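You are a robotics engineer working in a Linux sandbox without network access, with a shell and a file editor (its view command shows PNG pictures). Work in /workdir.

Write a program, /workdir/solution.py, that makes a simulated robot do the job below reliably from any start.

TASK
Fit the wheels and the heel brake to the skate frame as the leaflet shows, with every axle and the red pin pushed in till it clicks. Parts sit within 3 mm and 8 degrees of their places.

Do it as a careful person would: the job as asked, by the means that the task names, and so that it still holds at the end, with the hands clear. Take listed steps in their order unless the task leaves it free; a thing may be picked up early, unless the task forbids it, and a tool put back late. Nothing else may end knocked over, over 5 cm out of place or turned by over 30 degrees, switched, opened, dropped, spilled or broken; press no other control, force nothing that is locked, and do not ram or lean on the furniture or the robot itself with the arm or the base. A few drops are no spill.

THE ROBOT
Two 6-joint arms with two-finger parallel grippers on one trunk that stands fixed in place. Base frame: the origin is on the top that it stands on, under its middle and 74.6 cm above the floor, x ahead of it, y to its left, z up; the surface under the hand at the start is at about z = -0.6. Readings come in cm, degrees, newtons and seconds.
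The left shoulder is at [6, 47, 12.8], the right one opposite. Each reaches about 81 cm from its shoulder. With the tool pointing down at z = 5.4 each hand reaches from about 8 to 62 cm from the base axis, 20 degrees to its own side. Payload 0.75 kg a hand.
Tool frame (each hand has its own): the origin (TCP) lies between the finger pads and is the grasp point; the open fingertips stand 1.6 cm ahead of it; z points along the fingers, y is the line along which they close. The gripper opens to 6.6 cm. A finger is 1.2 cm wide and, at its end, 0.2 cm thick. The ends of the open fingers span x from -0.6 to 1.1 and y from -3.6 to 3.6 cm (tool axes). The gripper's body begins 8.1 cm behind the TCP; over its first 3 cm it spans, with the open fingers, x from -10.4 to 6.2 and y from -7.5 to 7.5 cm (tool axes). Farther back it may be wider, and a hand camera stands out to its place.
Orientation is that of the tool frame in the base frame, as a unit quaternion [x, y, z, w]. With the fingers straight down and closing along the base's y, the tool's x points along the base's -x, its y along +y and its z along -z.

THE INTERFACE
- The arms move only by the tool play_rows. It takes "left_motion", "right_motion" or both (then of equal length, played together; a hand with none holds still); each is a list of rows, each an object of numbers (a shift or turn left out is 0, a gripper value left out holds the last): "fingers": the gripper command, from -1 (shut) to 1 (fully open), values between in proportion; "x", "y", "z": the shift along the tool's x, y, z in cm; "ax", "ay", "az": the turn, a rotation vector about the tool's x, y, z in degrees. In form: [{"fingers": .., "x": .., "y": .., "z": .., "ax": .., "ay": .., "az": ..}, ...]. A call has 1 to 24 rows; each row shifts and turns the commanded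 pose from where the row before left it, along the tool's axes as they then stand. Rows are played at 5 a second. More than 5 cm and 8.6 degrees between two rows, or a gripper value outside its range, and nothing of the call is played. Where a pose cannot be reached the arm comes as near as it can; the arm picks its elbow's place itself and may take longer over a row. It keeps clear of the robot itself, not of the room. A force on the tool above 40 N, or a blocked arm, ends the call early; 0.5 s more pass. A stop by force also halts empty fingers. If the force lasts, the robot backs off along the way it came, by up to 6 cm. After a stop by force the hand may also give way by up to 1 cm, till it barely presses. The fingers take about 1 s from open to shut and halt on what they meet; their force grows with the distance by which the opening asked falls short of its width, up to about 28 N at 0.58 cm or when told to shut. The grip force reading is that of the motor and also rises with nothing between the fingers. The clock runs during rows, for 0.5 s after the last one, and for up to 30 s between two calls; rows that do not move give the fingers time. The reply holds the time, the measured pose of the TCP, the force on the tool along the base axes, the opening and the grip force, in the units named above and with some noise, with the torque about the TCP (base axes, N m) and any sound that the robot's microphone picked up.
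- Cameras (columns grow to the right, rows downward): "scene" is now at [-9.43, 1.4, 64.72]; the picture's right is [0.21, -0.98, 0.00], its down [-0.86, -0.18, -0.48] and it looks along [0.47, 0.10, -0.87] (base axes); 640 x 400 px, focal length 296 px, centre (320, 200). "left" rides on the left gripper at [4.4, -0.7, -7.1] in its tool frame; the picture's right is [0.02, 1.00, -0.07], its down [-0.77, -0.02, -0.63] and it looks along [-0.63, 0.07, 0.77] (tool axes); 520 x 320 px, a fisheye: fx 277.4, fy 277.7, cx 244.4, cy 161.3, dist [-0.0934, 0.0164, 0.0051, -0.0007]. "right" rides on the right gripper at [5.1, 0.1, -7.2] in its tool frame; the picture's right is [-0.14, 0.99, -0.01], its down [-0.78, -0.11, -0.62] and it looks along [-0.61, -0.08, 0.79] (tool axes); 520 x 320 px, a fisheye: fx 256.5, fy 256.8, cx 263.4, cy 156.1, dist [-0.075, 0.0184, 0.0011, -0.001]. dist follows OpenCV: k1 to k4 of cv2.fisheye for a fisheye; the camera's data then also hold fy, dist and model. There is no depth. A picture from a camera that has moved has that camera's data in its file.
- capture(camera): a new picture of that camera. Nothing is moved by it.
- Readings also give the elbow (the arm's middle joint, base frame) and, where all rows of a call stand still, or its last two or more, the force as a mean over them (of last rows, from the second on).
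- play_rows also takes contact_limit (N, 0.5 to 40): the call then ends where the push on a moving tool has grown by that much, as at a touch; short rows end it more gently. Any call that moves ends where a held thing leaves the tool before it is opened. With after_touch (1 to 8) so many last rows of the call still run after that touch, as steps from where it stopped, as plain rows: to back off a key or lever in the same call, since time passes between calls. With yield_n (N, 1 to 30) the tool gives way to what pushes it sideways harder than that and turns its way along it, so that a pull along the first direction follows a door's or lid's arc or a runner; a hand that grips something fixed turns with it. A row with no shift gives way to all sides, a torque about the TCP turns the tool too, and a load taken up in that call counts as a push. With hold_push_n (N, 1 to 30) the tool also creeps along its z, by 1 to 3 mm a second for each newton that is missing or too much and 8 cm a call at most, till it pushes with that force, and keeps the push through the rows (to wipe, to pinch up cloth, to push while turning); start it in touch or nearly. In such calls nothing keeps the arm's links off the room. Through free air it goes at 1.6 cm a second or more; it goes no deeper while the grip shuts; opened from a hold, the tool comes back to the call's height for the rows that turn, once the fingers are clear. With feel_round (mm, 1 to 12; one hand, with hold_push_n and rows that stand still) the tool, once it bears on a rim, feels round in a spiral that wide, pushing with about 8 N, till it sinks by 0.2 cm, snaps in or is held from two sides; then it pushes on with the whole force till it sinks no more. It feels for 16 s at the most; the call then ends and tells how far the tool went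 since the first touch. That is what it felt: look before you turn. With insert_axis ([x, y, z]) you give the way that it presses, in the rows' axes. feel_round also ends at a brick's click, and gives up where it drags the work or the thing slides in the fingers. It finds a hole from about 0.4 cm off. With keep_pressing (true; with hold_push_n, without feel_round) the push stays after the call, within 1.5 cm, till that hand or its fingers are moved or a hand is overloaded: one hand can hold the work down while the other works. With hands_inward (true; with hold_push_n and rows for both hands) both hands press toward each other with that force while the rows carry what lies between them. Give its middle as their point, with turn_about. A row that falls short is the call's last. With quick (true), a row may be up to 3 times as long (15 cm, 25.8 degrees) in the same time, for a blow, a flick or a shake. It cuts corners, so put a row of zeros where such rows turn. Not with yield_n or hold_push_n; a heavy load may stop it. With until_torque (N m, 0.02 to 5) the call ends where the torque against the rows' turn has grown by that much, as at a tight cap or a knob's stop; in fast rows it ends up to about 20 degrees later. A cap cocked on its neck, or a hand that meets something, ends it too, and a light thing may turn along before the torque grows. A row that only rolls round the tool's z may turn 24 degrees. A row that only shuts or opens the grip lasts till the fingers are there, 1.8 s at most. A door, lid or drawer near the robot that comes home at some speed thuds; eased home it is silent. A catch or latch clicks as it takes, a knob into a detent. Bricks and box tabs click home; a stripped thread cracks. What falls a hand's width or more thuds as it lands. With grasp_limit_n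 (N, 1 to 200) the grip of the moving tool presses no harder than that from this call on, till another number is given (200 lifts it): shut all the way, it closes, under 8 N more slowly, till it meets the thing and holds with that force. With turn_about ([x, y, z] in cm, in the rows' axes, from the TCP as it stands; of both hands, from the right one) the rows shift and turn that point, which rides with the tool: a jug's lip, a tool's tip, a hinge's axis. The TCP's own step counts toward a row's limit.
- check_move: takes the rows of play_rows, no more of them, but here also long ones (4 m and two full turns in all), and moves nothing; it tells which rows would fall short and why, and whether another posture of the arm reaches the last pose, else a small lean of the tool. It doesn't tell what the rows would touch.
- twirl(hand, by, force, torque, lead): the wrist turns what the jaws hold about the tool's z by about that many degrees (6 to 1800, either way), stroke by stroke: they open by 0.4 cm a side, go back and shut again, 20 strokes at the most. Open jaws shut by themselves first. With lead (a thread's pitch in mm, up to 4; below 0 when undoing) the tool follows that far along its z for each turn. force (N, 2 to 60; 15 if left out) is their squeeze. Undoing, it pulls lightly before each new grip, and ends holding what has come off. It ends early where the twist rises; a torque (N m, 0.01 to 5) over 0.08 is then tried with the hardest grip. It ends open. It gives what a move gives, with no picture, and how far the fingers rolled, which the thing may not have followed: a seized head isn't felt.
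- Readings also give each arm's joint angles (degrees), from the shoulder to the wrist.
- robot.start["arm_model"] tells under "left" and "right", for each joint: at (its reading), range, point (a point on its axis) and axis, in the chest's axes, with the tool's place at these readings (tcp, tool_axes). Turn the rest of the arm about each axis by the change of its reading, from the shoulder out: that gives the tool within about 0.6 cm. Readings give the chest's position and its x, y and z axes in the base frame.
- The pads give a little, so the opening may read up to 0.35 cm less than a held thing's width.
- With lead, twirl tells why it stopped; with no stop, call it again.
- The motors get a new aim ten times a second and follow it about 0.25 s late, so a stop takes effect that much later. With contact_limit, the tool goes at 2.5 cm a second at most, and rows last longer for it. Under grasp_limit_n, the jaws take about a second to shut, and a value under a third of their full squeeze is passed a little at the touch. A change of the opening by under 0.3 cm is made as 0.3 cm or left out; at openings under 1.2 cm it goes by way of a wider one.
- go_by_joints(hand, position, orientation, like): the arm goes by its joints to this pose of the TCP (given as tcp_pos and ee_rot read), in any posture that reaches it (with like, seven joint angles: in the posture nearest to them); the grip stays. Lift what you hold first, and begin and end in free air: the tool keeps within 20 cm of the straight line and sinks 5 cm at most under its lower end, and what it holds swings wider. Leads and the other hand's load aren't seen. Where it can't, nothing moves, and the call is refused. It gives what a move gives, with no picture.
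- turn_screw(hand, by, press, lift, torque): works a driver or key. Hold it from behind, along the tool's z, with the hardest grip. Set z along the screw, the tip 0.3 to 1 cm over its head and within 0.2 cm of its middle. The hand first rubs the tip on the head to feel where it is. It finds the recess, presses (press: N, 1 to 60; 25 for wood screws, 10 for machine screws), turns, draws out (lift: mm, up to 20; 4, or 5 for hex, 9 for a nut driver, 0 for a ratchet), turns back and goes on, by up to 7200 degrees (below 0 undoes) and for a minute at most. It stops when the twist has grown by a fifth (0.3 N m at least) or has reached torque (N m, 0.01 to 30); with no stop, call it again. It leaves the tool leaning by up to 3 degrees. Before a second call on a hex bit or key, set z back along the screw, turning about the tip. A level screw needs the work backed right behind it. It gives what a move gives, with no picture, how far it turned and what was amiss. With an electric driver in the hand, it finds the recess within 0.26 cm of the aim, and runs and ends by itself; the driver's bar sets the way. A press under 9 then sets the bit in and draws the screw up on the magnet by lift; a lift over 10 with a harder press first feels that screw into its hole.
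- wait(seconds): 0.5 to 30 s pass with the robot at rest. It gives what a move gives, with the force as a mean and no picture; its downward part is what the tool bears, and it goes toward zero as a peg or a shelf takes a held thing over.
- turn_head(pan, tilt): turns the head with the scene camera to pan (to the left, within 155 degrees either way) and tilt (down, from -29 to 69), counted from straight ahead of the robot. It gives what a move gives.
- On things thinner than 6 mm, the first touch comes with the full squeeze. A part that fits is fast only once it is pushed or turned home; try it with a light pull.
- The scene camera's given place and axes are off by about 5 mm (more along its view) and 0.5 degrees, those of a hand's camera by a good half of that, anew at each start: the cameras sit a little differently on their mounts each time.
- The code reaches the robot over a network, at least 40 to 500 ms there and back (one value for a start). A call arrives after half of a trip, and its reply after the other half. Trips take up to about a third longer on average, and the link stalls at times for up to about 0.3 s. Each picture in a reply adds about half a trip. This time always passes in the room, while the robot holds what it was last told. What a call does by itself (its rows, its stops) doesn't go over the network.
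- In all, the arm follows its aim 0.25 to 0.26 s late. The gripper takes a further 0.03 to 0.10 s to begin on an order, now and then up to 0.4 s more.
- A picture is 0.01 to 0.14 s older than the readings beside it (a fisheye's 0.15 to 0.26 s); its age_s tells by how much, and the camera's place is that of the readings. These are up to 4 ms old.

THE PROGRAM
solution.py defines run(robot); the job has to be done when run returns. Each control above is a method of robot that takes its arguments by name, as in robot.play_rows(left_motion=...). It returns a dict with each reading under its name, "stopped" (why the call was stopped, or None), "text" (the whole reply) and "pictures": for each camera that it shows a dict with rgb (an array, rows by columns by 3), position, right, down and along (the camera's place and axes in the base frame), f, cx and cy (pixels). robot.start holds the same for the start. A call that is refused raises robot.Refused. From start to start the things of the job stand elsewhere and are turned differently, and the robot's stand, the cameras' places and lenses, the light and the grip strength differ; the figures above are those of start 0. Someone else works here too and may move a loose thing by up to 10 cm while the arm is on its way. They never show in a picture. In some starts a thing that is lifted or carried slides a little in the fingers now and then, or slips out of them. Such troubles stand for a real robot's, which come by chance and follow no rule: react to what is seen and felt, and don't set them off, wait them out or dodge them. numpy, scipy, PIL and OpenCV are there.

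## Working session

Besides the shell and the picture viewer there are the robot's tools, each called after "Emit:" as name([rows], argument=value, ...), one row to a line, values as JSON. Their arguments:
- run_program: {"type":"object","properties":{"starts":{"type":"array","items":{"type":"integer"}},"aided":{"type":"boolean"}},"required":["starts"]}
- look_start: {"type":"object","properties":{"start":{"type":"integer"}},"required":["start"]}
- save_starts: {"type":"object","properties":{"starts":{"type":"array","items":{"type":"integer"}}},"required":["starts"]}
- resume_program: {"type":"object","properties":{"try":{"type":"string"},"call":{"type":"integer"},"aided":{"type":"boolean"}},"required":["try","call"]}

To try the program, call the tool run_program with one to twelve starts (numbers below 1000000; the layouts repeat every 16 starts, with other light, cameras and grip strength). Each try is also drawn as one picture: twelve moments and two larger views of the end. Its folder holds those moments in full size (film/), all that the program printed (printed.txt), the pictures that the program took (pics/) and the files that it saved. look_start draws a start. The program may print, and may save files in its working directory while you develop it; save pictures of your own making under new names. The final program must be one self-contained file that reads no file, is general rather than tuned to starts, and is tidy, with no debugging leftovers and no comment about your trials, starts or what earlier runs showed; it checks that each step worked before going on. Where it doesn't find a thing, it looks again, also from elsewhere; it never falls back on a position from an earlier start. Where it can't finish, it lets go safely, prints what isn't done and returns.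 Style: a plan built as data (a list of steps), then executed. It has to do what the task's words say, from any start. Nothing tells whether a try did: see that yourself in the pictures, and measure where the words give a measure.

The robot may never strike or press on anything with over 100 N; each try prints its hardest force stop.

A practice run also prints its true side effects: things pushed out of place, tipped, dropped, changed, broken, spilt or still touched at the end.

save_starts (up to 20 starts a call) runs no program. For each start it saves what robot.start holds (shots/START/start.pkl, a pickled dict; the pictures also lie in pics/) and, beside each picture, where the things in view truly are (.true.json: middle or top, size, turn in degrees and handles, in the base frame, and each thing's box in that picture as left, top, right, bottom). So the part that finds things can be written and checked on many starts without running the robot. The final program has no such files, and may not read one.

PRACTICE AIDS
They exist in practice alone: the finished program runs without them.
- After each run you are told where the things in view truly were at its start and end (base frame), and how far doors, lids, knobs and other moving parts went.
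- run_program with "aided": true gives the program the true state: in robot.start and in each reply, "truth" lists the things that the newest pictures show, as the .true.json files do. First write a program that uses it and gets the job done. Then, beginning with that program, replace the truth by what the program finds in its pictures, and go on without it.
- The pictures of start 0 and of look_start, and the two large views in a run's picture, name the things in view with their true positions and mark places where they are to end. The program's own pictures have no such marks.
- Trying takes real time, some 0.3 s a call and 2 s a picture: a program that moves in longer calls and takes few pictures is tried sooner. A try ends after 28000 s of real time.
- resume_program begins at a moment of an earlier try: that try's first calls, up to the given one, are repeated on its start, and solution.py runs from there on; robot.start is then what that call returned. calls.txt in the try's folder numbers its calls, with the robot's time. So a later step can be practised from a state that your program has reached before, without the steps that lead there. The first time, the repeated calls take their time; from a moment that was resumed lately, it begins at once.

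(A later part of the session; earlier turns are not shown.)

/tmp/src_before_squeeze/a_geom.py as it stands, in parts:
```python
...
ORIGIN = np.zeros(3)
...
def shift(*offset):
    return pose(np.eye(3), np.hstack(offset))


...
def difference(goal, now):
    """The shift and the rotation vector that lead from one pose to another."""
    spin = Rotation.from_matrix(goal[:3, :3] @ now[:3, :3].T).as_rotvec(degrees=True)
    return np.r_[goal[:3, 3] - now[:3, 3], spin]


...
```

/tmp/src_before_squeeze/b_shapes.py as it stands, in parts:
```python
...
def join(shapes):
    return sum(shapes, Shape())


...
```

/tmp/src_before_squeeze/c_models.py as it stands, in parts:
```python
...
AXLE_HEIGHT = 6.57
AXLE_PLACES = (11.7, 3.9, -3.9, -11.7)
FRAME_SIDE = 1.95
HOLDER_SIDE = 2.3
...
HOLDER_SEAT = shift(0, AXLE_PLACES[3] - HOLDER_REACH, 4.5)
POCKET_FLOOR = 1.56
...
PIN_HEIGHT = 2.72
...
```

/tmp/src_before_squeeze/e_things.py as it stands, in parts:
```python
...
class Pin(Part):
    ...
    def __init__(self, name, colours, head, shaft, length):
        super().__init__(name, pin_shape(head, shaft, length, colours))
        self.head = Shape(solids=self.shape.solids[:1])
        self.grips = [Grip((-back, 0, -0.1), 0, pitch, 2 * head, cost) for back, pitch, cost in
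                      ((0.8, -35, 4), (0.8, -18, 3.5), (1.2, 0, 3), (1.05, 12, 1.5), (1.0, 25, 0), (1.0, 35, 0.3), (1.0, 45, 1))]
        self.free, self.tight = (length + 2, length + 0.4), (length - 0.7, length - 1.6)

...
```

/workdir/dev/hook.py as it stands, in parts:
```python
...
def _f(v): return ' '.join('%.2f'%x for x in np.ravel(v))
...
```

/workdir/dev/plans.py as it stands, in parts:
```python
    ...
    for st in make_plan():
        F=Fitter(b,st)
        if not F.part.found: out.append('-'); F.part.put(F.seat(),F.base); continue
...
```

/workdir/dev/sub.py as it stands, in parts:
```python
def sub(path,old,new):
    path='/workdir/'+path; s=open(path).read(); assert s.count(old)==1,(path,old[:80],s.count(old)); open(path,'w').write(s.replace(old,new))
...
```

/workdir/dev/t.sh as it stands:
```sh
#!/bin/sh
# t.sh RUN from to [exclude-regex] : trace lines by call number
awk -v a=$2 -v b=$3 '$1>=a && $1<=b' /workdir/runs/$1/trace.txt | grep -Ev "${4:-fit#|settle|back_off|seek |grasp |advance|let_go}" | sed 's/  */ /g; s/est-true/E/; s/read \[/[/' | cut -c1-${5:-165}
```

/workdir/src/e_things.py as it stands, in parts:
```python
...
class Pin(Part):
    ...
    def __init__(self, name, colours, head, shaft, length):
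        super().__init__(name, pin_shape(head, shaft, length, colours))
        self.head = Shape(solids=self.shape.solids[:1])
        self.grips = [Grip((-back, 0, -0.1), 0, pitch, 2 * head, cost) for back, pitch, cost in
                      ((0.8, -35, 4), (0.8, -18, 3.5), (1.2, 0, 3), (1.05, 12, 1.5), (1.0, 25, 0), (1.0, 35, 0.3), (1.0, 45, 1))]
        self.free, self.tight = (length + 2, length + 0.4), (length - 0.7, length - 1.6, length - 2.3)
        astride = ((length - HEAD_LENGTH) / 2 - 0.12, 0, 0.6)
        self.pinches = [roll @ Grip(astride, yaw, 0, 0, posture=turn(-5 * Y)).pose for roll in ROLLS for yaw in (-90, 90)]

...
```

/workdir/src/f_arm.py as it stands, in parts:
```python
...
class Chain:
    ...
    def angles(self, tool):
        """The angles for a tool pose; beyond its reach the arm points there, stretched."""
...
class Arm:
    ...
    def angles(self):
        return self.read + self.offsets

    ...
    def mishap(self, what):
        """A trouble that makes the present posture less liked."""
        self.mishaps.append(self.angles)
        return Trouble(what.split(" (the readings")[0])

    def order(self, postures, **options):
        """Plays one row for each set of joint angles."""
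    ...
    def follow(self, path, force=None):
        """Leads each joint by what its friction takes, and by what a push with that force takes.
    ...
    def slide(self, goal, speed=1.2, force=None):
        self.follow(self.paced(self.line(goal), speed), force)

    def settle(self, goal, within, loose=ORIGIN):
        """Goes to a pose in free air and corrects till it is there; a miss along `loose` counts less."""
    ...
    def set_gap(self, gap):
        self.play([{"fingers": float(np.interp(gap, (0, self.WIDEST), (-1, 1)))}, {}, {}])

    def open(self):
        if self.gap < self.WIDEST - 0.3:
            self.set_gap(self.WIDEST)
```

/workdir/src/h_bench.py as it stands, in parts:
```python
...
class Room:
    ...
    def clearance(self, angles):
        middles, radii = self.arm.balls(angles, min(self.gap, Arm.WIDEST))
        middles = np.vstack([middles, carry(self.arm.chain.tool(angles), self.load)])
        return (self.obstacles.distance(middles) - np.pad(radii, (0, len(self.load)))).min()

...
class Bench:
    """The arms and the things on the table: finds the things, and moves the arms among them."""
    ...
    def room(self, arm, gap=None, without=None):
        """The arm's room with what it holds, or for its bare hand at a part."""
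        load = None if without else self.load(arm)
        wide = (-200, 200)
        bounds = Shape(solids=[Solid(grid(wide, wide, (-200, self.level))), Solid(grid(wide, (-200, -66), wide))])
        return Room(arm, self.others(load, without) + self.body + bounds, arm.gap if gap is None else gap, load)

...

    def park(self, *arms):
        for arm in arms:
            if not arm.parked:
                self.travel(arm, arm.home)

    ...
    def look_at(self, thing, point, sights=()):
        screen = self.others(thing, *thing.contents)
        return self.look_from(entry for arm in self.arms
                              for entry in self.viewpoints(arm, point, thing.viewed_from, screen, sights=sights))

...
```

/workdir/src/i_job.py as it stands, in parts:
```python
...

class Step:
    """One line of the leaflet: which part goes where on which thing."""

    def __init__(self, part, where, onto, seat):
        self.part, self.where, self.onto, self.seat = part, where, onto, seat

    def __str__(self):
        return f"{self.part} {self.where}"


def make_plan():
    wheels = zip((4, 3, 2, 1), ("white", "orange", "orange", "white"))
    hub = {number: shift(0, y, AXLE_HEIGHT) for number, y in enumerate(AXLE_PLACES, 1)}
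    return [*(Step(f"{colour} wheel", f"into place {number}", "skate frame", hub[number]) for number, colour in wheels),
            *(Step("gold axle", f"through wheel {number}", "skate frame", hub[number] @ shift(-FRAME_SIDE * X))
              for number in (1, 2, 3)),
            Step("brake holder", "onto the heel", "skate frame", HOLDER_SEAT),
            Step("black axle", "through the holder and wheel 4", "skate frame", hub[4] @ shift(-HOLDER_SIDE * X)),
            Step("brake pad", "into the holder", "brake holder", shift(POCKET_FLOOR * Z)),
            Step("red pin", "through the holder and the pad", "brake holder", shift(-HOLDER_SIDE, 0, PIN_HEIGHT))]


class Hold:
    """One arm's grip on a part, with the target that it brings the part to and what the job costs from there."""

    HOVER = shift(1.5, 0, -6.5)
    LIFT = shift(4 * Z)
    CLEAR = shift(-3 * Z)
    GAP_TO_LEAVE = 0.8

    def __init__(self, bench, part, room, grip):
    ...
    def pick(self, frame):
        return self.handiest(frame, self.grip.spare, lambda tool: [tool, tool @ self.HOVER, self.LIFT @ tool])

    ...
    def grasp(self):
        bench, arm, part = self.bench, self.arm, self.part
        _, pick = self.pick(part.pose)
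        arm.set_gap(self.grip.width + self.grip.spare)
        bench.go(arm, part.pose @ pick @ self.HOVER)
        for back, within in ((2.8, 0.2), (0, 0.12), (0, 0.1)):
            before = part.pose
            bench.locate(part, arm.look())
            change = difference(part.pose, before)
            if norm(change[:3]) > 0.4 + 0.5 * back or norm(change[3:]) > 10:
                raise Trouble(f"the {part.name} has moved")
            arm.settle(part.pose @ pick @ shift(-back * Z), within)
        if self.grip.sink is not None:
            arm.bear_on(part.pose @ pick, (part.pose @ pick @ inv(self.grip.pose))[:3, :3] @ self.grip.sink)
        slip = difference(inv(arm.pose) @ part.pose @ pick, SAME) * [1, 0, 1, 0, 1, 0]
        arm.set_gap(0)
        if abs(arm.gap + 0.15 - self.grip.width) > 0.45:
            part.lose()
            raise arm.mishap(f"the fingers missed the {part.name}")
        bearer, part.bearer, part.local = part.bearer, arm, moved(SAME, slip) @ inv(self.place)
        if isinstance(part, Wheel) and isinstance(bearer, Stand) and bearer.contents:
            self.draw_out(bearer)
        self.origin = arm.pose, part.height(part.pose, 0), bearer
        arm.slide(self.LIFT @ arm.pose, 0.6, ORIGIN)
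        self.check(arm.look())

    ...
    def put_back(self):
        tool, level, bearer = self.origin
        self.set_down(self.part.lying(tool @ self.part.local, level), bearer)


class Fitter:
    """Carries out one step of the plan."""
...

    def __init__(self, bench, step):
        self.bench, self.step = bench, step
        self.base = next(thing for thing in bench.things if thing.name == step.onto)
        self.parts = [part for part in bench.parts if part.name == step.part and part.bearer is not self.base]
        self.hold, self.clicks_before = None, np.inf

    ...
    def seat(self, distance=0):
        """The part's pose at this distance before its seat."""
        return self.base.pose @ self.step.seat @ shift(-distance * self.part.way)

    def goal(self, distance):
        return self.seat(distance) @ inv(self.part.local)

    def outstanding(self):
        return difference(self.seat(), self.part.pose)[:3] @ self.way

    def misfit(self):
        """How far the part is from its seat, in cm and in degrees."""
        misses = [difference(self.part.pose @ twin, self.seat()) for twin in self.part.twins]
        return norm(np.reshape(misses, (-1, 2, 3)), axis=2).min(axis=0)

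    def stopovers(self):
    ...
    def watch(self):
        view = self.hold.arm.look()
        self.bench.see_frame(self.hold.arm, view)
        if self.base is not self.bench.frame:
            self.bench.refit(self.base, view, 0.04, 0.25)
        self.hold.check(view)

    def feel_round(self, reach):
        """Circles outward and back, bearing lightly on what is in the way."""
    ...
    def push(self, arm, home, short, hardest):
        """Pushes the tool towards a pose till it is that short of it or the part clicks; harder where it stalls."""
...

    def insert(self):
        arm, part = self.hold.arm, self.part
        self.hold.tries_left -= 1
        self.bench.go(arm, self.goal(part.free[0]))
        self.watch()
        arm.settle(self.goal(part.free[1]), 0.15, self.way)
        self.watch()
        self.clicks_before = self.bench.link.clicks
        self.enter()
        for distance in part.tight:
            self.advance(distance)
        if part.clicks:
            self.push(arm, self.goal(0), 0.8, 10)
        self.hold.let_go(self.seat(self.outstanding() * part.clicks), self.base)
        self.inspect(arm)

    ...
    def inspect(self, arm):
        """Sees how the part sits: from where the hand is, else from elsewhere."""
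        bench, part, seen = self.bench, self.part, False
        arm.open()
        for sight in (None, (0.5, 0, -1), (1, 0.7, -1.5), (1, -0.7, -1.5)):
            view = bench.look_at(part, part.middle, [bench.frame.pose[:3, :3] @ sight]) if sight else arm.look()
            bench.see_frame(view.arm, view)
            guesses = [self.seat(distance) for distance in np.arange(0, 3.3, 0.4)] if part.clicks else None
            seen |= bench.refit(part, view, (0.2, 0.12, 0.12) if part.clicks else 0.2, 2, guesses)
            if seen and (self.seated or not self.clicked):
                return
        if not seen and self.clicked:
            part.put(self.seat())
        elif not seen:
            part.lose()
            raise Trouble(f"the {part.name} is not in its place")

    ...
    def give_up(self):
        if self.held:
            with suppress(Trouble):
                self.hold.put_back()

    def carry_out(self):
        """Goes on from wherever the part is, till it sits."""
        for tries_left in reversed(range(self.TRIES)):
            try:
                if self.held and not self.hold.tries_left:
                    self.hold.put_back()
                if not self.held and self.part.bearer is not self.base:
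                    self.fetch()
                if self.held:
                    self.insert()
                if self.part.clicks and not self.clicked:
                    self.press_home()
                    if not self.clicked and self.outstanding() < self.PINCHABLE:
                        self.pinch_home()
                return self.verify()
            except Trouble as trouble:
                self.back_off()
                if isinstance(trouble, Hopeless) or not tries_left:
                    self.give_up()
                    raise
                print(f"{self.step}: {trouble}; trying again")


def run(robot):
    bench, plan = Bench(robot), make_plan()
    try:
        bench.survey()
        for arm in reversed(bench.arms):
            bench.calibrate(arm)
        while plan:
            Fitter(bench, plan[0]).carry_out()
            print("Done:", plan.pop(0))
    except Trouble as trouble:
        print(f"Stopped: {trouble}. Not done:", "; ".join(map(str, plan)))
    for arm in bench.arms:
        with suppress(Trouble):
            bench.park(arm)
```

```bash
cd /workdir && cp -r src /tmp/src_039 && python - <<'E'
import sys; sys.path.insert(0,'dev')
from sub import sub, between
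sub('src/e_things.py','(length - 0.7, length - 1.6, length - 2.3)','(length - 0.7, length - 1.6)')
J='src/i_job.py'
s=open(J).read()
a=s.index('class Step:'); b=s.index('class Hold:')
s=s[:a]+'''class Step:
    """One line of the leaflet: which part goes where on which thing, and the steps whose parts it has to pass through."""

    def __init__(self, part, where, onto, seat, through=()):
        self.part, self.where, self.onto, self.seat, self.through = part, where, onto, seat, through

    def __str__(self):
        return f"{self.part} {self.where}"


def make_plan():
    hub = {number: shift(0, y, AXLE_HEIGHT) for number, y in enumerate(AXLE_PLACES, 1)}
    wheels = {number: Step(f"{colour} wheel", f"into place {number}", "skate frame", hub[number])
              for number, colour in ((4, "white"), (3, "orange"), (2, "orange"), (1, "white"))}
    axles = [Step("gold axle", f"through wheel {number}", "skate frame", hub[number] @ shift(-FRAME_SIDE * X), [wheels[number]])
             for number in (1, 2, 3)]
    holder = Step("brake holder", "onto the heel", "skate frame", HOLDER_SEAT)
    heel_axle = Step("black axle", "through the holder and wheel 4", "skate frame", hub[4] @ shift(-HOLDER_SIDE * X),
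                     [wheels[4], holder])
    pad = Step("brake pad", "into the holder", "brake holder", shift(POCKET_FLOOR * Z))
    pin = Step("red pin", "through the holder and the pad", "brake holder", shift(-HOLDER_SIDE, 0, PIN_HEIGHT), [pad])
    return [*wheels.values(), *axles, holder, heel_axle, pad, pin]


'''+s[b:]
open(J,'w').write(s)
sub(J,'''        _, pick = self.pick(part.pose)
        arm.set_gap(''','''        _, pick = self.pick(part.pose)
        bench.withdraw(arm)
        arm.set_gap(''')
sub(J,'''    def __init__(self, bench, step):
        self.bench, self.step = bench, step
''','''    def __init__(self, bench, step, earlier):
        self.bench, self.step, self.earlier = bench, step, earlier
''')
sub(J,'''        """How far the part is from its seat, in cm and in degrees."""
        misses = [difference(self.part.pose @ twin, self.seat()) for twin in self.part.twins]
''','''        """How far the part is from its seat, in cm and in degrees."""
        middle = shift(self.part.shape.middle)
        misses = [difference(self.part.pose @ twin @ middle, self.seat() @ middle) for twin in self.part.twins]
''')
sub(J,'''    def insert(self):
''','''    def drive_in(self):
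        """Pushes a held pin in as hard as the grip allows, and at least so far that it can't tip out again."""
        for reach in (0, 0.12, 0.22):
            if reach:
                self.feel_round(reach)
            self.push(self.hold.arm, self.goal(0), 0.8, 10)
            self.watch()
            if self.outstanding() < self.part.tight[-1] - 0.35:
                return
        raise self.hold.arm.mishap(f"the {self.part.name} jams")

    def insert(self):
''')
sub(J,'''            self.push(arm, self.goal(0), 0.8, 10)
        self.hold.let_go''','''            self.drive_in()
        self.hold.let_go''')
sub(J,'''        """Sees how the part sits: from where the hand is, else from elsewhere."""
        bench, part, seen = self.bench, self.part, False
        arm.open()
''','''        """Sees how the part sits once the hand is clear of it: from there, else from elsewhere."""
        bench, part, seen = self.bench, self.part, False
        bench.withdraw(arm)
        arm.open()
''')
sub(J,'''            if seen and (self.seated or not self.clicked):''','''            if seen and (self.seated or part.clicks and not self.clicked):''')
sub(J,'''    def carry_out(self):
''','''    def make_sure(self):
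        """Looks at the fitted part again, and fits it anew if it has shifted."""
        with suppress(Trouble):
            self.inspect(self.bench.look_at(self.part, self.part.middle).arm)
        self.carry_out()

    def carry_out(self):
''')
sub(J,'''                    self.hold.put_back()
                if not self.held and''','''                    self.hold.put_back()
                    for fitter in self.earlier:
                        fitter.make_sure()
                if not self.held and''')
sub(J,'''    bench, plan = Bench(robot), make_plan()
''','''    bench, plan, done = Bench(robot), make_plan(), {}
''')
sub(J,'''        while plan:
            Fitter(bench, plan[0]).carry_out()
            print("Done:", plan.pop(0))
    except Trouble as trouble:
        print(f"Stopped: {trouble}. Not done:", "; ".join(map(str, plan)))
''','''        for step in plan:
            fitter = Fitter(bench, step, [done[earlier] for earlier in step.through])
            fitter.carry_out()
            done[step] = fitter
            print("Done:", step)
    except Trouble as trouble:
        print(f"Stopped: {trouble}. Not done:", "; ".join(str(step) for step in plan if step not in done))
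''')
sub('src/h_bench.py','''    def park(self, *arms):
''','''    def withdraw(self, arm):
        """Draws a hand back till its fingers can open and shut in free air."""
        with suppress(Trouble):
            for _ in range(2):
                lack = 1.5 - min(self.room(arm, gap).clearance(arm.angles) for gap in np.linspace(0, arm.WIDEST, 3))
                if lack > 0:
                    arm.slide(arm.pose @ shift(-(lack + 1) * Z), 0.8, ORIGIN)

    def park(self, *arms):
''')
E
grep -n "Fitter(" dev/*.py | cut -c1-120
cat > dev/x_feel.py <<'E'

# ---- experiment: ways to feel for a hole
_LOG=open('feel.txt','w'); _enter0=Fitter.enter
_MODES={'A':(0.45,0),'B':(0.1,1.5),'C':(0.0,3.0),'D':(0.25,0)}
def _feel(s,reach,centre,mode,wall):
    arm=s.hold.arm; over,force=_MODES[mode]
    middle=shift(centre)@s.goal(wall-over); across=np.linalg.svd([s.way])[2][1:]
    radii=reach*np.interp(np.arange(44),(0,24,38,43),(0.2,1,0.5,0)); ph=np.radians(40)*np.arange(44)
    arm.follow([arm.chain.angles(shift(o)@middle) for o in (radii*[np.cos(ph),np.sin(ph)]).T@across],force*s.way)
def _enter(s):
    arm,part=s.hold.arm,s.part
    if part.clicks and not hasattr(s,'tested'):
        s.tested=1; R=s.seat()[:3,:3]
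        for k in range(8):
            if k%4==0: a=_RND.uniform(0,6.283); d=R@np.array([0,np.cos(a),np.sin(a)]); order=_RND.permutation(list(_MODES))
            mode=order[k%4]
            arm.settle(shift(0.5*d)@s.goal(part.free[1]),0.1,s.way)
            arm.slide(shift(0.5*d)@s.goal(part.tight[0]),0.25,ORIGIN)
            res='direct'; track=[]
            if s.outstanding()>part.tight[0]+0.35:
                res='fail'
                for reach in (0.12,0.22,0.32):
                    wall=s.outstanding(); _feel(s,reach,0.18*d,mode,wall)
                    track+=[*(difference(part.pose,shift(0.18*d)@s.seat())[:3]@R)]
                    arm.slide(shift(0.18*d)@s.goal(part.tight[0]),0.25,1.5*s.way)
                    if s.outstanding()<part.tight[0]+0.25: res=str(reach); break
            print(part.name.split()[0],arm.side,mode,res,'dir',_f(d@R),'|',_f(track),file=_LOG,flush=True)
            arm.slide(s.goal(part.free[1]+0.3),0.4,ORIGIN); s.watch()
    _enter0(s)
Fitter.enter=_enter
E
sed -i 's/F=Fitter(b,st)/F=Fitter(b,st,[])/' dev/*.py; dev/build.sh dev/x_feel.py
```

```text
dev/fake.py:20:        f=Fitter(b,step); parts=[p for p in b.parts if p.name==step.part and not p.fitted]
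dev/plans.py:22:        F=Fitter(b,st)
dev/relays.py:6:    for st in plan[:k]: F=Fitter(b,st); F.part.put(F.seat(),F.base)
dev/relays.py:7:    F=Fitter(b,plan[k]); p=F.part; F.parts=[p]
```

Emit:
run_program(starts=[111,115,12,3], aided=true)

```text
start 111: the program ran to its end; ended at 2234 s after 1018 calls; force stops 0; side effects: none; picture: runs/040_start111/film.png
truly, at the start (base frame, cm): white wheel middle [51.2, 27.7, 3.5], turned 74.0 degrees; orange wheel middle [44.6, 29.5, 3.8], turned 74.0 degrees; orange wheel middle [53.7, 36.5, 3.8], turned 74.0 degrees; white wheel middle [47.2, 38.4, 3.5], turned 74.0 degrees; brake holder middle [26.9, -16.9, 1.2], turned -123.0 degrees; brake pad middle [35.4, -29.5, 1.3], turned -54.0 degrees; gold axle middle [5.0, -10.4, 1.4], turned -62.0 degrees; gold axle middle [11.0, -20.9, 1.4], turned -62.0 degrees; gold axle middle [8.8, -17.5, 1.4], turned -62.0 degrees; black axle middle [6.9, -14.0, 1.4], turned -63.0 degrees; red pin middle [12.9, -24.4, 1.3], turned -62.0 degrees; wheel rack middle [49.2, 33.1, 0.7], turned -106.0 degrees; axle rest middle [8.6, -17.6, 0.4], turned -62.0 degrees; skate leaflet middle [64.2, -2.7, 12.6], turned -103.0 degrees
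truly, at the end (base frame, cm): white wheel middle [31.8, 0.8, 6.0], turned 79.0 degrees; orange wheel middle [33.2, 8.5, 6.0], turned 80.0 degrees; orange wheel middle [34.6, 16.1, 6.0], turned -101.0 degrees; white wheel middle [36.0, 23.8, 6.0], turned -101.0 degrees; brake holder middle [31.0, -3.0, 5.8], turned -100.0 degrees; brake pad middle [30.6, -5.6, 7.5], turned -100.0 degrees; gold axle middle [32.4, 8.6, 6.0], turned -101.0 degrees; gold axle middle [35.3, 23.9, 6.0], turned -101.0 degrees; gold axle middle [33.9, 16.2, 6.0], turned -101.0 degrees; black axle middle [31.0, 0.9, 6.0], turned -101.0 degrees; red pin middle [29.8, -5.6, 6.6], turned -100.0 degrees; wheel rack middle [48.6, 33.3, 0.7], turned -106.0 degrees; axle rest middle [8.8, -18.0, 0.4], turned -62.0 degrees
Done: white wheel into place 4
Done: orange wheel into place 3
Done: orange wheel into place 2
Done: white wheel into place 1
gold axle through wheel 1: the right arm doesn't reach that far; trying again
gold axle through wheel 1: the right arm fell short; trying again
gold axle through wheel 1: the gold axle is not where it was; trying again
gold axle through wheel 1: no hand can take the gold axle to its place; trying again
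gold axle through wheel 1: no hand can take the gold axle to its place; trying again
Done: gold axle through wheel 1
Done: gold axle through wheel 2
Done: gold axle through wheel 3
Done: brake holder onto the heel
Done: black axle through the holder and wheel 4
Done: brake pad into the holder
Done: red pin through the holder and the pad

start 115: the program ran to its end; ended at 1895 s after 910 calls; force stops 0; side effects: none; picture: runs/040_start115/film.png
truly, at the start (base frame, cm): white wheel middle [26.7, 52.8, 4.2], turned 119.0 degrees; orange wheel middle [20.8, 49.4, 4.4], turned 119.0 degrees; orange wheel middle [22.3, 60.8, 4.4], turned 119.0 degrees; white wheel middle [16.3, 57.6, 4.2], turned 119.0 degrees; brake holder middle [35.8, -9.1, 1.8], turned -78.0 degrees; brake pad middle [46.9, -2.2, 1.9], turned -63.0 degrees; gold axle middle [19.8, -20.2, 2.0], turned -96.0 degrees; gold axle middle [20.6, -8.3, 2.0], turned -96.0 degrees; gold axle middle [19.8, -16.2, 2.0], turned -96.0 degrees; black axle middle [20.2, -12.2, 2.0], turned -96.0 degrees; red pin middle [19.4, -24.2, 1.9], turned -96.0 degrees; skate leaflet middle [44.1, 23.7, 13.3], turned -85.0 degrees; axle rest middle [19.6, -16.2, 1.0], turned -96.0 degrees; wheel rack middle [21.5, 55.2, 1.3], turned -61.0 degrees
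truly, at the end (base frame, cm): white wheel middle [30.2, 9.8, 6.6], turned 102.0 degrees; orange wheel middle [27.0, 25.1, 6.6], turned 102.0 degrees; orange wheel middle [28.6, 17.5, 6.6], turned -78.0 degrees; white wheel middle [25.4, 32.7, 6.6], turned -78.0 degrees; brake holder middle [31.0, 6.1, 6.4], turned -78.0 degrees; brake pad middle [31.6, 3.4, 8.1], turned -77.0 degrees; gold axle middle [27.9, 17.3, 6.6], turned -78.0 degrees; gold axle middle [24.7, 32.6, 6.6], turned -78.0 degrees; gold axle middle [26.3, 25.0, 6.6], turned -78.0 degrees; black axle middle [29.5, 9.7, 6.6], turned -78.0 degrees; red pin middle [30.9, 3.3, 7.3], turned -77.0 degrees; wheel rack middle [21.3, 55.1, 1.3], turned -61.0 degrees; skate leaflet middle [44.1, 23.7, 13.3], turned -85.0 degrees; axle rest middle [19.6, -16.7, 1.0], turned -96.0 degrees
Done: white wheel into place 4
Done: orange wheel into place 3
Done: orange wheel into place 2
Done: white wheel into place 1
Done: gold axle through wheel 1
Done: gold axle through wheel 2
Done: gold axle through wheel 3
Done: brake holder onto the heel
Done: black axle through the holder and wheel 4
Done: brake pad into the holder
Done: red pin through the holder and the pad

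start 12: the program ran to its end; ended at 2458 s after 1059 calls; force stops 0; side effects: none; picture: runs/040_start12/film.png
truly, at the start (base frame, cm): white wheel middle [31.1, 27.8, 3.4], turned -46.0 degrees; orange wheel middle [26.3, 23.0, 3.6], turned -46.0 degrees; orange wheel middle [24.7, 34.3, 3.6], turned -46.0 degrees; white wheel middle [19.8, 29.6, 3.4], turned -46.0 degrees; brake holder middle [33.0, -30.6, 1.1], turned -108.0 degrees; brake pad middle [47.3, -25.2, 1.1], turned -43.0 degrees; gold axle middle [17.4, -25.7, 1.2], turned -73.0 degrees; gold axle middle [18.6, -29.5, 1.2], turned -73.0 degrees; gold axle middle [19.8, -33.3, 1.2], turned -73.0 degrees; black axle middle [21.3, -37.0, 1.2], turned -73.0 degrees; red pin middle [22.5, -40.9, 1.1], turned -73.0 degrees; axle rest middle [19.6, -33.4, 0.3], turned -73.0 degrees; wheel rack middle [25.6, 28.5, 0.5], turned -46.0 degrees; skate leaflet middle [62.1, -2.5, 12.5], turned -88.0 degrees
truly, at the end (base frame, cm): white wheel middle [34.5, 9.8, 5.8], turned -82.0 degrees; orange wheel middle [36.7, -5.6, 5.8], turned -82.0 degrees; orange wheel middle [35.6, 2.1, 5.8], turned -82.0 degrees; white wheel middle [37.8, -13.3, 5.8], turned -82.0 degrees; brake holder middle [38.3, -17.2, 5.7], turned -81.0 degrees; brake pad middle [38.7, -19.8, 7.3], turned -81.0 degrees; gold axle middle [33.7, 9.7, 5.8], turned -82.0 degrees; gold axle middle [34.8, 2.0, 5.8], turned -82.0 degrees; gold axle middle [35.9, -5.7, 5.8], turned -82.0 degrees; black axle middle [37.0, -13.4, 5.8], turned -82.0 degrees; red pin middle [38.0, -19.9, 6.5], turned -80.0 degrees; axle rest middle [19.6, -33.7, 0.3], turned -73.0 degrees; wheel rack middle [25.5, 28.6, 0.5],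 turned -46.0 degrees
Done: white wheel into place 4
Done: orange wheel into place 3
Done: orange wheel into place 2
Done: white wheel into place 1
gold axle through wheel 1: the gold axle is not in its place; trying again
Done: gold axle through wheel 1
Done: gold axle through wheel 2
Done: gold axle through wheel 3
Done: brake holder onto the heel
Done: black axle through the holder and wheel 4
Done: brake pad into the holder
Done: red pin through the holder and the pad

start 3: the program ran to its end; ended at 2460 s after 1115 calls; force stops 0; side effects: none; picture: runs/040_start3/film.png
truly, at the start (base frame, cm): white wheel middle [26.7, 52.8, 4.2], turned 119.0 degrees; orange wheel middle [20.8, 49.4, 4.4], turned 119.0 degrees; orange wheel middle [22.3, 60.8, 4.4], turned 119.0 degrees; white wheel middle [16.3, 57.6, 4.2], turned 119.0 degrees; brake holder middle [35.8, -9.1, 1.8], turned -78.0 degrees; brake pad middle [46.9, -2.2, 1.9], turned -63.0 degrees; gold axle middle [19.8, -20.2, 2.0], turned -96.0 degrees; gold axle middle [20.6, -8.3, 2.0], turned -96.0 degrees; gold axle middle [19.8, -16.2, 2.0], turned -96.0 degrees; black axle middle [20.2, -12.2, 2.0], turned -96.0 degrees; red pin middle [19.4, -24.2, 1.9], turned -96.0 degrees; skate leaflet middle [44.1, 23.7, 13.3], turned -85.0 degrees; axle rest middle [19.6, -16.2, 1.0], turned -96.0 degrees; wheel rack middle [21.5, 55.2, 1.3], turned -61.0 degrees
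truly, at the end (base frame, cm): white wheel middle [30.2, 9.8, 6.6], turned 102.0 degrees; orange wheel middle [27.0, 25.1, 6.6], turned 102.0 degrees; orange wheel middle [28.6, 17.5, 6.6], turned -77.0 degrees; white wheel middle [25.4, 32.7, 6.6], turned -78.0 degrees; brake holder middle [31.0, 6.0, 6.4], turned -78.0 degrees; brake pad middle [31.6, 3.4, 8.1], turned -77.0 degrees; gold axle middle [27.9, 17.3, 6.6], turned -78.0 degrees; gold axle middle [24.7, 32.6, 6.6], turned -78.0 degrees; gold axle middle [26.3, 25.0, 6.6], turned -78.0 degrees; black axle middle [29.5, 9.7, 6.6], turned -78.0 degrees; red pin middle [30.9, 3.2, 7.3], turned 104.0 degrees; wheel rack middle [21.3, 55.0, 1.3], turned -62.0 degrees; skate leaflet middle [44.1, 23.7, 13.3], turned -85.0 degrees; axle rest middle [19.5, -16.5, 1.0], turned -96.0 degrees
Done: white wheel into place 4
Done: orange wheel into place 3
Done: orange wheel into place 2
Done: white wheel into place 1
Done: gold axle through wheel 1
Done: gold axle through wheel 2
Done: gold axle through wheel 3
brake holder onto the heel: stopped in row 4 (right hand): the held thing left the tool; the commanded pose is now the measured one; trying again
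brake holder onto the heel: stopped in row 10 (right hand): the held thing left the tool; the commanded pose is now the measured one; trying again
brake holder onto the heel: the brake holder is not where it was; trying again
Done: brake holder onto the heel
Done: black axle through the holder and wheel 4
Done: brake pad into the holder
red pin through the holder and the pad: the red pin is not in its place; trying again
Done: red pin through the holder and the pad
```

```bash
cd /workdir && cat > dev/feels.py <<'E'
import sys,glob,collections,numpy as np
C=collections.defaultdict(collections.Counter); O=collections.defaultdict(list)
for f in glob.glob('runs/'+sys.argv[1]+'/feel.txt'):
    for l in open(f):
        w=l.split(); C[w[2]][w[3]]+=1; C[w[2],w[0]][w[3]]+=1
        t=np.array(l.split('|')[1].split(),float).reshape(-1,3)
        if len(t)>1: O[w[2]].append(np.hypot(*t[0,1:]))
for k in sorted(C,key=str): print(k,[C[k][x] for x in ('direct','0.12','0.22','0.32','fail')], 'drift %.2f'%np.mean(O[k]) if O.get(k) else '')
E
python dev/feels.py '040*'; grep -H 'fail\|0.32 dir' runs/040*/feel.txt | sed 's/runs.040_start//; s/feel.txt//' | cut -c1-130
```

```text
('A', 'black') [1, 6, 1, 0, 0] 
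('A', 'gold') [3, 11, 1, 2, 6] 
('A', 'red') [0, 3, 1, 1, 3] 
('B', 'black') [1, 6, 0, 0, 1] 
('B', 'gold') [1, 15, 4, 2, 1] 
('B', 'red') [0, 6, 0, 2, 0] 
('C', 'black') [1, 4, 1, 0, 2] 
('C', 'gold') [5, 13, 0, 1, 5] 
('C', 'red') [0, 5, 0, 2, 1] 
('D', 'black') [0, 7, 0, 0, 1] 
('D', 'gold') [5, 13, 3, 0, 2] 
('D', 'red') [1, 4, 0, 2, 1] 
A [4, 20, 3, 3, 9] drift 0.29
B [2, 27, 4, 4, 2] drift 0.13
C [6, 22, 1, 3, 8] drift 0.16
D [6, 24, 3, 2, 4] drift 0.24
111/:gold right C fail dir -0.00 -0.53 0.85 | -3.95 -0.12 -0.00 -3.93 -0.02 0.08 -3.92 -0.05 0.10
111/:gold right D fail dir -0.00 -0.53 0.85 | -3.96 0.07 0.10 -3.96 0.01 0.10 -3.97 0.04 0.12
111/:gold right A fail dir -0.00 -0.53 0.85 | -3.99 0.09 0.07 -3.95 0.17 -0.12 -3.96 0.18 0.07
111/:gold right B fail dir -0.00 -0.53 0.85 | -3.95 0.05 0.17 -3.94 0.04 0.21 -3.94 0.05 0.15
111/:gold right A fail dir -0.00 -0.86 0.50 | -3.96 0.05 -0.06 -3.95 0.05 -0.03 -3.95 -0.02 -0.15
111/:gold right C 0.32 dir -0.00 -0.86 0.50 | -3.91 -0.05 -0.11 -3.84 -0.03 -0.05 -2.80 -0.06 0.12
111/:red right D 0.32 dir 0.00 0.61 -0.79 | -4.77 0.16 -0.06 -4.77 -0.01 -0.07 -4.41 -0.00 -0.09
111/:red right B 0.32 dir -0.00 -0.96 0.26 | -4.72 -0.02 0.06 -4.59 0.07 0.09 -4.01 -0.15 0.00
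115/:gold right A fail dir -0.00 0.74 0.67 | -4.07 0.24 -0.61 -3.91 0.15 -0.70 -3.91 0.29 -0.49
115/:gold right C fail dir 0.00 0.20 0.98 | -3.90 -0.02 0.10 -3.90 0.03 0.07 -3.89 -0.01 -0.03
115/:gold right C fail dir 0.00 0.42 0.91 | -3.88 -0.12 -0.03 -3.87 -0.14 -0.10 -3.83 -0.14 -0.08
115/:gold right A 0.32 dir 0.00 0.68 0.73 | -3.93 0.42 0.02 -3.97 0.27 -0.03 -3.41 0.01 -0.04
115/:red right A fail dir 0.00 -0.14 0.99 | -4.71 0.22 -0.00 -4.72 0.33 -0.01 -4.56 0.19 0.10
115/:red right C 0.32 dir 0.00 -0.14 0.99 | -4.63 0.09 0.15 -4.55 0.01 0.15 -3.64 -0.40 0.16
12/:gold right B 0.32 dir -0.00 -0.01 1.00 | -3.83 0.06 0.15 -3.76 0.21 0.32 -2.95 -0.23 0.22
12/:gold right A fail dir -0.00 0.12 0.99 | -3.90 0.17 0.08 -3.89 0.15 0.09 -3.92 0.20 -0.12
12/:gold right B 0.32 dir -0.00 0.12 0.99 | -3.89 -0.01 0.13 -3.87 -0.03 0.18 -3.10 -0.39 0.31
12/:gold right A fail dir 0.00 1.00 0.02 | -4.06 0.27 0.05 -4.06 0.30 0.08 -4.04 0.43 0.11
12/:black right C fail dir -0.00 -0.96 0.29 | -4.68 -0.16 0.03 -4.68 -0.13 0.07 -4.66 -0.11 0.06
12/:black right C fail dir -0.00 -0.06 1.00 | -4.41 -0.15 0.08 -4.41 -0.04 0.09 -4.39 -0.21 -0.11
12/:black right D fail dir -0.00 -0.06 1.00 | -4.69 0.06 -0.06 -4.68 0.05 0.05 -4.69 0.08 -0.12
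12/:black right B fail dir -0.00 -0.06 1.00 | -4.66 -0.06 -0.06 -4.66 -0.03 -0.04 -4.67 -0.10 -0.12
12/:red right A 0.32 dir -0.00 0.73 -0.68 | -4.73 0.18 -0.04 -4.60 0.20 0.02 -4.23 -0.06 0.03
3/:gold left C fail dir -0.00 0.86 0.51 | -3.96 0.05 -0.01 -3.95 0.10 0.02 -3.79 0.18 0.06
3/:gold right A fail dir -0.00 -0.91 0.41 | -3.97 0.39 0.55 -3.93 0.28 0.41 -3.99 0.27 0.28
3/:gold right D fail dir -0.00 -0.91 0.41 | -3.83 0.19 0.52 -3.94 0.11 0.26 -3.79 0.08 0.31
3/:gold right C fail dir -0.00 -0.91 0.41 | -3.79 0.04 0.61 -3.80 -0.02 0.41 -3.78 -0.02 0.65
3/:gold right A 0.32 dir 0.00 -0.10 -1.00 | -3.78 0.31 0.21 -3.90 0.35 0.00 -3.59 0.11 0.16
3/:red right C 0.32 dir 0.00 0.99 -0.17 | -4.61 -0.11 0.07 -4.54 -0.02 0.10 -3.63 -0.41 0.17
3/:red right A fail dir 0.00 0.99 -0.17 | -4.71 0.27 -0.13 -4.71 0.41 -0.11 -4.70 0.28 -0.01
3/:red right D 0.32 dir 0.00 0.99 -0.17 | -4.78 0.28 -0.11 -4.79 0.14 -0.02 -4.62 -0.02 -0.09
3/:red right A fail dir 0.00 0.78 -0.63 | -4.71 0.27 -0.15 -4.64 0.26 0.06 -4.66 0.47 -0.16
3/:red right D fail dir 0.00 0.78 -0.63 | -4.71 0.21 -0.04 -4.73 0.17 0.03 -4.73 0.23 -0.05
3/:red right B 0.32 dir 0.00 0.78 -0.63 | -4.70 0.01 0.12 -4.67 0.15 0.11 -4.50 -0.03 -0.14
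3/:red right C fail dir 0.00 0.78 -0.63 | -4.63 -0.01 -0.02 -4.60 0.03 -0.04 -4.49 -0.01 -0.00
```

```bash
cd /workdir; for r in 040_start12 040_start3; do n=$(grep 'TROUBLE.*not in its place' runs/$r/trace.txt | head -1 | awk '{print $1}'); dev/t.sh $r $((n-26)) $((n+0)) 'agreed|settle|locate|fit#' | cut -c1-130; echo; done
```

```text
 246 slide: miss -0.37 0.20 0.17 force 3 [-2.19, 6.85, -1.85]
 247 check: at -2.90 0.21 0.15 0.01 -0.07 0.70 | hand -0.09 0.01 -0.19 0.08 -2.08 0.11 gap 1.46 E -0.01 0.02 -0.52 yaw -4.7 tilt 1
 247 feel_round [0.12]
 250 slide: miss -0.22 0.20 -0.06 force 2 [-1.07, 6.73, 1.41]
 251 check: at -2.75 0.22 -0.05 0.23 0.26 0.60 | hand -0.11 0.01 -0.21 0.01 -2.09 -0.05 gap 1.46 E 0.05 0.14 -0.72 yaw -5.8 tilt 1
 252 slide: miss -0.46 0.22 -0.02 force 0 [-4.78, -10.52, -0.03]
 253 slide: miss -0.49 0.25 0.05 force 3 [-7.2, -11.89, -0.63]
 254 slide: miss -0.25 0.26 0.06 force 5 [-3.48, 12.23, -1.6]
 255 slide: miss -0.24 0.26 0.06 force 8 [-5.95, 11.4, -1.96]
 256 slide: miss 2.39 -1.42 -0.05 force 10 [-7.92, -9.43, -0.81]
 257 slide: miss 0.04 0.07 0.09 force 0 [-0.2, -0.97, -0.56]
 257 push: left 0.01 strength 12
 258 check: at -0.03 -1.42 -0.02 -0.12 0.35 -2.78 | hand -0.11 0.01 -0.21 0.01 -2.09 -0.05 gap 1.46 E 0.90 0.20 -1.60 yaw -9.1 til
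 258 let_go []
 260 slide: miss 0.06 0.13 0.18 force 0 [4.5, 12.77, -0.32]
 264 travel: right q [ 2 -20 102 1 95 0] at [ 26.1 -45.9 25.8]
 265 travel: left q [-69 29 51 13 103 -40] at [25.8 8.2 25.6]
 267 travel: left q [ 12 -19 102 -1 95 0] at [26. 51.1 25.3]
 268 travel: right q [ 72 30 53 -10 75 24] at [25.4 1.7 25. ]
 270 travel: right q [ 1 -20 102 1 96 -1] at [ 26. -46.1 25.7]
 271 travel: left q [-65 8 80 10 81 -26] at [25.2 14.1 25.2]
 272 TROUBLE the gold axle is not in its place
 272 back_off []

 982 slide: miss -0.46 0.16 0.10 force 2 [-7.09, -7.67, -0.08]
 983 slide: miss -0.10 0.16 0.07 force 5 [-2.14, 8.16, 0.3]
 984 slide: miss -0.22 0.10 0.10 force 8 [-8.32, -1.15, -2.9]
 985 slide: miss -0.17 0.06 0.10 force 10 [-9.06, 1.15, -2.11]
 986 slide: miss -0.09 0.00 0.17 force 0 [0.96, 3.22, 0.84]
 986 push: left 3.13 strength 14
 987 check: at -3.13 0.11 0.27 0.06 0.71 0.60 | hand 0.01 0.01 -0.09 0.53 -16.11 -0.01 gap 1.26 E 0.92 0.02 -1.53 yaw -4.8 tilt 11
 987 feel_round [0.22]
 990 slide: miss -0.47 0.20 0.04 force 0 [-5.83, -9.85, -0.7]
 991 slide: miss -0.40 0.11 0.09 force 2 [-2.35, 2.78, -0.45]
 992 slide: miss -0.07 0.17 0.14 force 5 [0.07, 13.22, 1.73]
 993 slide: miss -0.19 0.08 0.15 force 5 [-10.53, -10.27, -1.21]
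 994 slide: miss 1.87 -1.23 0.24 force 8 [-6.94, -9.16, -0.76]
 995 slide: miss -0.03 -0.01 -0.02 force 0 [3.24, 6.31, 2.0]
 995 push: left 0.57 strength 14
 996 check: at -0.56 -1.21 0.28 0.35 0.35 -2.16 | hand 0.10 -0.00 -0.05 0.51 -16.08 -0.06 gap 1.26 E 1.40 -0.08 -2.42 yaw -7.3 til
 996 let_go []
 998 slide: miss -0.13 -0.06 0.01 force 0 [-6.78, -12.72, -2.7]
 999 slide: miss -0.10 -0.00 -0.09 force 0 [-4.72, -8.93, -2.25]
1002 travel: right q [ 77 36 40 -15 95 39] at [22.1 0.7 25.8]
1004 travel: right q [ 73 15 75 -11 68 27] at [22.5 -4.4 24.6]
1006 travel: right q [ 0 -18 102 1 96 -2] at [ 26.2 -46.4 25. ]
1007 travel: left q [-75 23 57 15 92 -42] at [22.2 5.7 27.3]
1008 TROUBLE the red pin is not in its place
1008 back_off []
```

```bash
cd /workdir && dev/t.sh 040_start12 228 247 'agreed|settle|locate|update' | cut -c1-145; echo;  dev/t.sh 040_start3 945 972 'agreed|settle|locate|update|refit' | cut -c1-145
```

```text
 229 slide: miss -0.39 0.22 -0.05 force 0 [-4.67, -12.66, 0.09]
 230 fit#162 <genexpr> share 0.67 seen 52 mix 0.1 
 230 fit#163 <genexpr> share 0.77 seen 68 mix 1.7 
 230 check: at -3.85 0.22 -0.05 0.45 0.33 0.21 | hand -0.09 0.01 -0.19 0.16 -1.80 0.29 gap 1.46 E -0.05 -0.02 -0.35 yaw -3.1 tilt 105/90
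 236 slide: miss -0.41 0.19 0.02 force 0 [-4.43, -8.53, 0.26]
 237 fit#165 <genexpr> share 0.69 seen 54 mix 0.2 
 237 fit#166 <genexpr> share 0.79 seen 72 mix 1.6 
 237 check: at -3.83 0.10 0.05 -0.03 0.45 0.03 | hand -0.09 0.01 -0.19 0.18 -1.86 0.37 gap 1.46 E -0.12 -0.02 -0.35 yaw -3.3 tilt 105/90
 237 advance [3.42]
 238 slide: miss -0.44 0.11 -0.33 force 0 [-3.74, -5.51, 1.03]
 239 fit#168 <genexpr> share 0.67 seen 54 mix 0.3 
 239 fit#169 <genexpr> share 0.76 seen 70 mix 1.6 
 239 check: at -3.85 0.13 -0.30 -0.25 0.52 0.25 | hand -0.10 0.00 -0.19 0.23 -1.96 0.49 gap 1.46 E -0.04 -0.00 -0.31 yaw -3.1 tilt 106/90
 240 slide: miss 0.46 0.03 0.33 force 2 [-2.01, -2.44, -3.84]
 241 fit#171 <genexpr> share 0.68 seen 48 mix 0.5 
 241 fit#172 <genexpr> share 0.80 seen 68 mix 1.8 
 241 check: at -2.95 0.05 0.33 0.33 -0.20 -0.16 | hand -0.09 0.01 -0.19 0.16 -2.04 0.26 gap 1.46 E -0.04 0.02 -0.45 yaw -4.5 tilt 110/90
 241 advance [2.52]
 242 slide: miss -0.43 0.25 0.15 force 0 [-5.35, -12.75, 0.45]
 243 fit#174 <genexpr> share 0.70 seen 50 mix 0.2 
 243 fit#175 <genexpr> share 0.81 seen 73 mix 1.9 
 243 check: at -2.95 0.24 0.16 0.02 -0.18 0.43 | hand -0.10 0.01 -0.20 0.13 -2.03 0.21 gap 1.46 E -0.06 0.04 -0.51 yaw -3.9 tilt 111/90
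 244 slide: miss -0.40 0.40 0.11 force 2 [-5.74, -10.4, 0.34]
 245 fit#177 <genexpr> share 0.66 seen 46 mix 0.1 
 245 fit#178 <genexpr> share 0.81 seen 78 mix 1.9 
 245 check: at -2.91 0.42 0.17 0.35 -0.26 0.70 | hand -0.10 0.01 -0.20 0.09 -2.06 0.13 gap 1.46 E -0.05 0.03 -0.50 yaw -4.7 tilt 111/90
 246 slide: miss -0.37 0.20 0.17 force 3 [-2.19, 6.85, -1.85]
 247 fit#180 <genexpr> share 0.64 seen 45 mix 0.1 
 247 fit#181 <genexpr> share 0.83 seen 77 mix 2.1 
 247 check: at -2.90 0.21 0.15 0.01 -0.07 0.70 | hand -0.09 0.01 -0.19 0.08 -2.08 0.11 gap 1.46 E -0.01 0.02 -0.52 yaw -4.7 tilt 112/90
 247 feel_round [0.12]

 948 slide: miss -0.24 -0.10 0.09 force 0 [-4.65, -8.89, -0.86]
 949 fit#524 <genexpr> share 0.71 seen 65 mix 0.4 
 949 fit#525 <genexpr> share 0.79 seen 92 mix 1.2 
 949 check: at -4.41 -0.05 0.08 -0.10 0.28 0.25 | hand 0.04 0.00 -0.08 0.59 -15.10 1.07 gap 1.26 E 0.60 -0.04 -0.86 yaw -3.3 tilt 101/91
 949 advance [4.14]
 950 slide: miss -0.26 -0.10 0.08 force 0 [-5.73, -11.64, -1.03]
 951 fit#528 <genexpr> share 0.71 seen 64 mix 0.4 
 951 fit#529 <genexpr> share 0.80 seen 92 mix 1.1 
 951 check: at -4.41 -0.04 0.10 -0.10 0.09 0.39 | hand 0.05 0.00 -0.08 0.58 -15.37 0.96 gap 1.26 E 0.59 -0.03 -0.85 yaw -3.1 tilt 101/90
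 952 slide: miss 0.38 -0.28 0.18 force 1 [-1.75, -0.76, 2.13]
 953 fit#532 <genexpr> share 0.68 seen 58 mix 0.3 
 953 fit#533 <genexpr> share 0.73 seen 67 mix 0.8 
 953 check: at -3.78 -0.27 0.19 -0.08 -0.12 -0.12 | hand 0.04 0.00 -0.09 0.58 -15.59 0.96 gap 1.26 E 0.67 -0.03 -0.85 yaw -3.6 tilt 102/90
 953 advance [3.2399999999999998]
 954 slide: miss -0.56 -0.07 0.16 force 0 [-6.76, -12.89, 0.09]
 955 fit#536 <genexpr> share 0.68 seen 57 mix 0.4 
 955 fit#537 <genexpr> share 0.76 seen 69 mix 1.1 
 955 check: at -3.79 -0.05 0.17 -0.28 0.49 0.26 | hand 0.04 -0.00 -0.09 0.58 -15.79 1.12 gap 1.26 E 0.71 -0.03 -0.90 yaw -3.2 tilt 102/91
 956 slide: miss -0.47 0.01 0.19 force 1 [-8.69, -13.55, -0.41]
 957 fit#540 <genexpr> share 0.64 seen 55 mix 0.4 
 957 fit#541 <genexpr> share 0.74 seen 77 mix 1.3 
 957 check: at -3.72 0.03 0.19 -0.33 0.42 0.11 | hand 0.03 0.00 -0.08 0.60 -15.96 1.30 gap 1.26 E 0.66 -0.04 -0.88 yaw -3.3 tilt 102/91
 958 slide: miss -0.41 0.04 0.20 force 3 [-9.88, -13.32, -0.14]
 959 fit#544 <genexpr> share 0.65 seen 56 mix 0.4 
 959 fit#545 <genexpr> share 0.76 seen 79 mix 1.4 
 959 check: at -3.67 0.05 0.21 -0.26 0.49 -0.15 | hand 0.04 0.00 -0.08 0.61 -16.15 1.45 gap 1.26 E 0.71 -0.02 -0.97 yaw -3.6 tilt 102/91
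 959 feel_round [0.12]
 962 slide: miss -0.32 0.17 0.06 force 2 [0.15, 8.15, 0.04]
 963 fit#548 <genexpr> share 0.58 seen 48 mix 1.2 
 963 fit#549 <genexpr> share 0.70 seen 78 mix 2.0 
 963 check: at -3.56 0.22 0.09 0.03 0.36 1.19 | hand 0.02 0.01 -0.10 0.58 -16.15 0.72 gap 1.26 E 0.68 0.01 -1.08 yaw -4.3 tilt 106/91
 963 feel_round [0.22]
 966 slide: miss -0.22 0.21 0.13 force 2 [1.98, 12.03, 0.07]
 967 fit#552 <genexpr> share 0.61 seen 50 mix 0.7 
 967 fit#553 <genexpr> share 0.75 seen 81 mix 2.3 
 967 check: at -3.50 0.28 0.08 0.27 0.33 0.82 | hand 0.02 0.01 -0.08 0.55 -16.08 0.25 gap 1.26 E 0.78 -0.05 -1.24 yaw -3.6 tilt 109/91
 967 feel_round [0.32]
 970 slide: miss -0.17 0.24 -0.03 force 3 [-0.76, 7.93, -0.71]
 971 fit#556 <genexpr> share 0.62 seen 51 mix 0.4 
 971 fit#557 <genexpr> share 0.66 seen 56 mix 1.1 
 971 check: at -3.44 0.26 -0.05 0.01 0.22 0.77 | hand 0.01 0.01 -0.07 0.53 -16.02 -0.01 gap 1.26 E 0.78 0.05 -1.34 yaw -3.7 tilt 110/91
 972 slide: miss -0.54 0.17 0.04 force 0 [-5.5, -8.53, -1.54]
```

```bash
cd /workdir && cat dev/slides.py; grep -n -B3 -A6 'def merit' src/d_vision.py; sed -n '/    def fit(/,/^    def [a-z_]*(self.*):$/p' src/d_vision.py | head -70
```

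```text
# slides.py RUNGLOB : changes of the in-hand pose between checks
import glob,re,sys,numpy as np
np.set_printoptions(precision=2,suppress=True)
for d in sorted(glob.glob('/workdir/runs/'+sys.argv[1]+'/trace.txt')):
    last=np.zeros(6); step=''; sh=[]
    for l in open(d):
        if '====' in l: step=l.split('== ')[1][:12]
        if 'set_gap: 0.00' in l: last=np.zeros(6)
        m=re.search(r'share ([\d.]+)',l)
        if m: sh.append(m[1])
        m=re.search(r'check: at (.*) \| hand (.*) gap (\S+) (.*)',l)
        if m:
            h=np.array(m[2].split(),float); c=h-last; last=h
            if np.abs(c[:3]).max()>.2 or np.abs(c[3:]).max()>2.5: print(d[14:-10],l[:4],step,c,sh[-2:],'gap',m[3],m[4][9:])
    def fit(self, shape, guess, twists, screen=Shape()):
        """The pose of a shape whose edges match the picture's, within the leeway of the twists."""
        placed = shape.at(guess)
        points, along = self.outline(placed, screen)
        if len(points) < 10:
            return Fit(guess)
        middle = points.mean(axis=0)

        def motion(mix):
            slide, spin = np.split(mix @ twists, 2)
            return shift(slide + np.cross(spin, middle)) @ turn(np.degrees(spin), middle)

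        best, edges = Fit(guess), self.matt_edges if shape.gleams else self.edges
        for mix in self.search(edges, points, along, twists):
            for tolerances in ((2.5, 2.0, 1.5, 1.2), (1.2, 1.0, 0.8, 0.8, 0.8)):
                start = motion(mix)
                shown, runs = self.outline(placed.at(start), screen)
                if len(shown) < 10:
                    break
                for tolerance in tolerances:
                    step = motion(mix) @ inv(start)
                    now = carry(step, shown)
                    across, miss, trust = edges.match(*self.trace(now, runs @ step[:3, :3].T))
                    slopes = (self.flow(now, twists) * across).sum(axis=2)
                    weighted = slopes * 0.3 * trust / (1 + (miss / tolerance / 1.5) ** 2) ** 2
                    spread = inv(weighted @ slopes.T + np.eye(len(mix)))
                    mix = mix + spread @ (weighted @ miss - mix)
            else:
                seen = (np.minimum(1.5 * trust, 1) * np.exp(-0.5 * (miss / 1.1) ** 2)).sum()
                merit = seen / max(len(shown), 0.8 * len(points)) - 0.002 * mix @ mix
                if merit > best.merit:
                    best = Fit(motion(mix) @ guess, seen / len(shown), seen, merit, mix, spread)
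        return best
```

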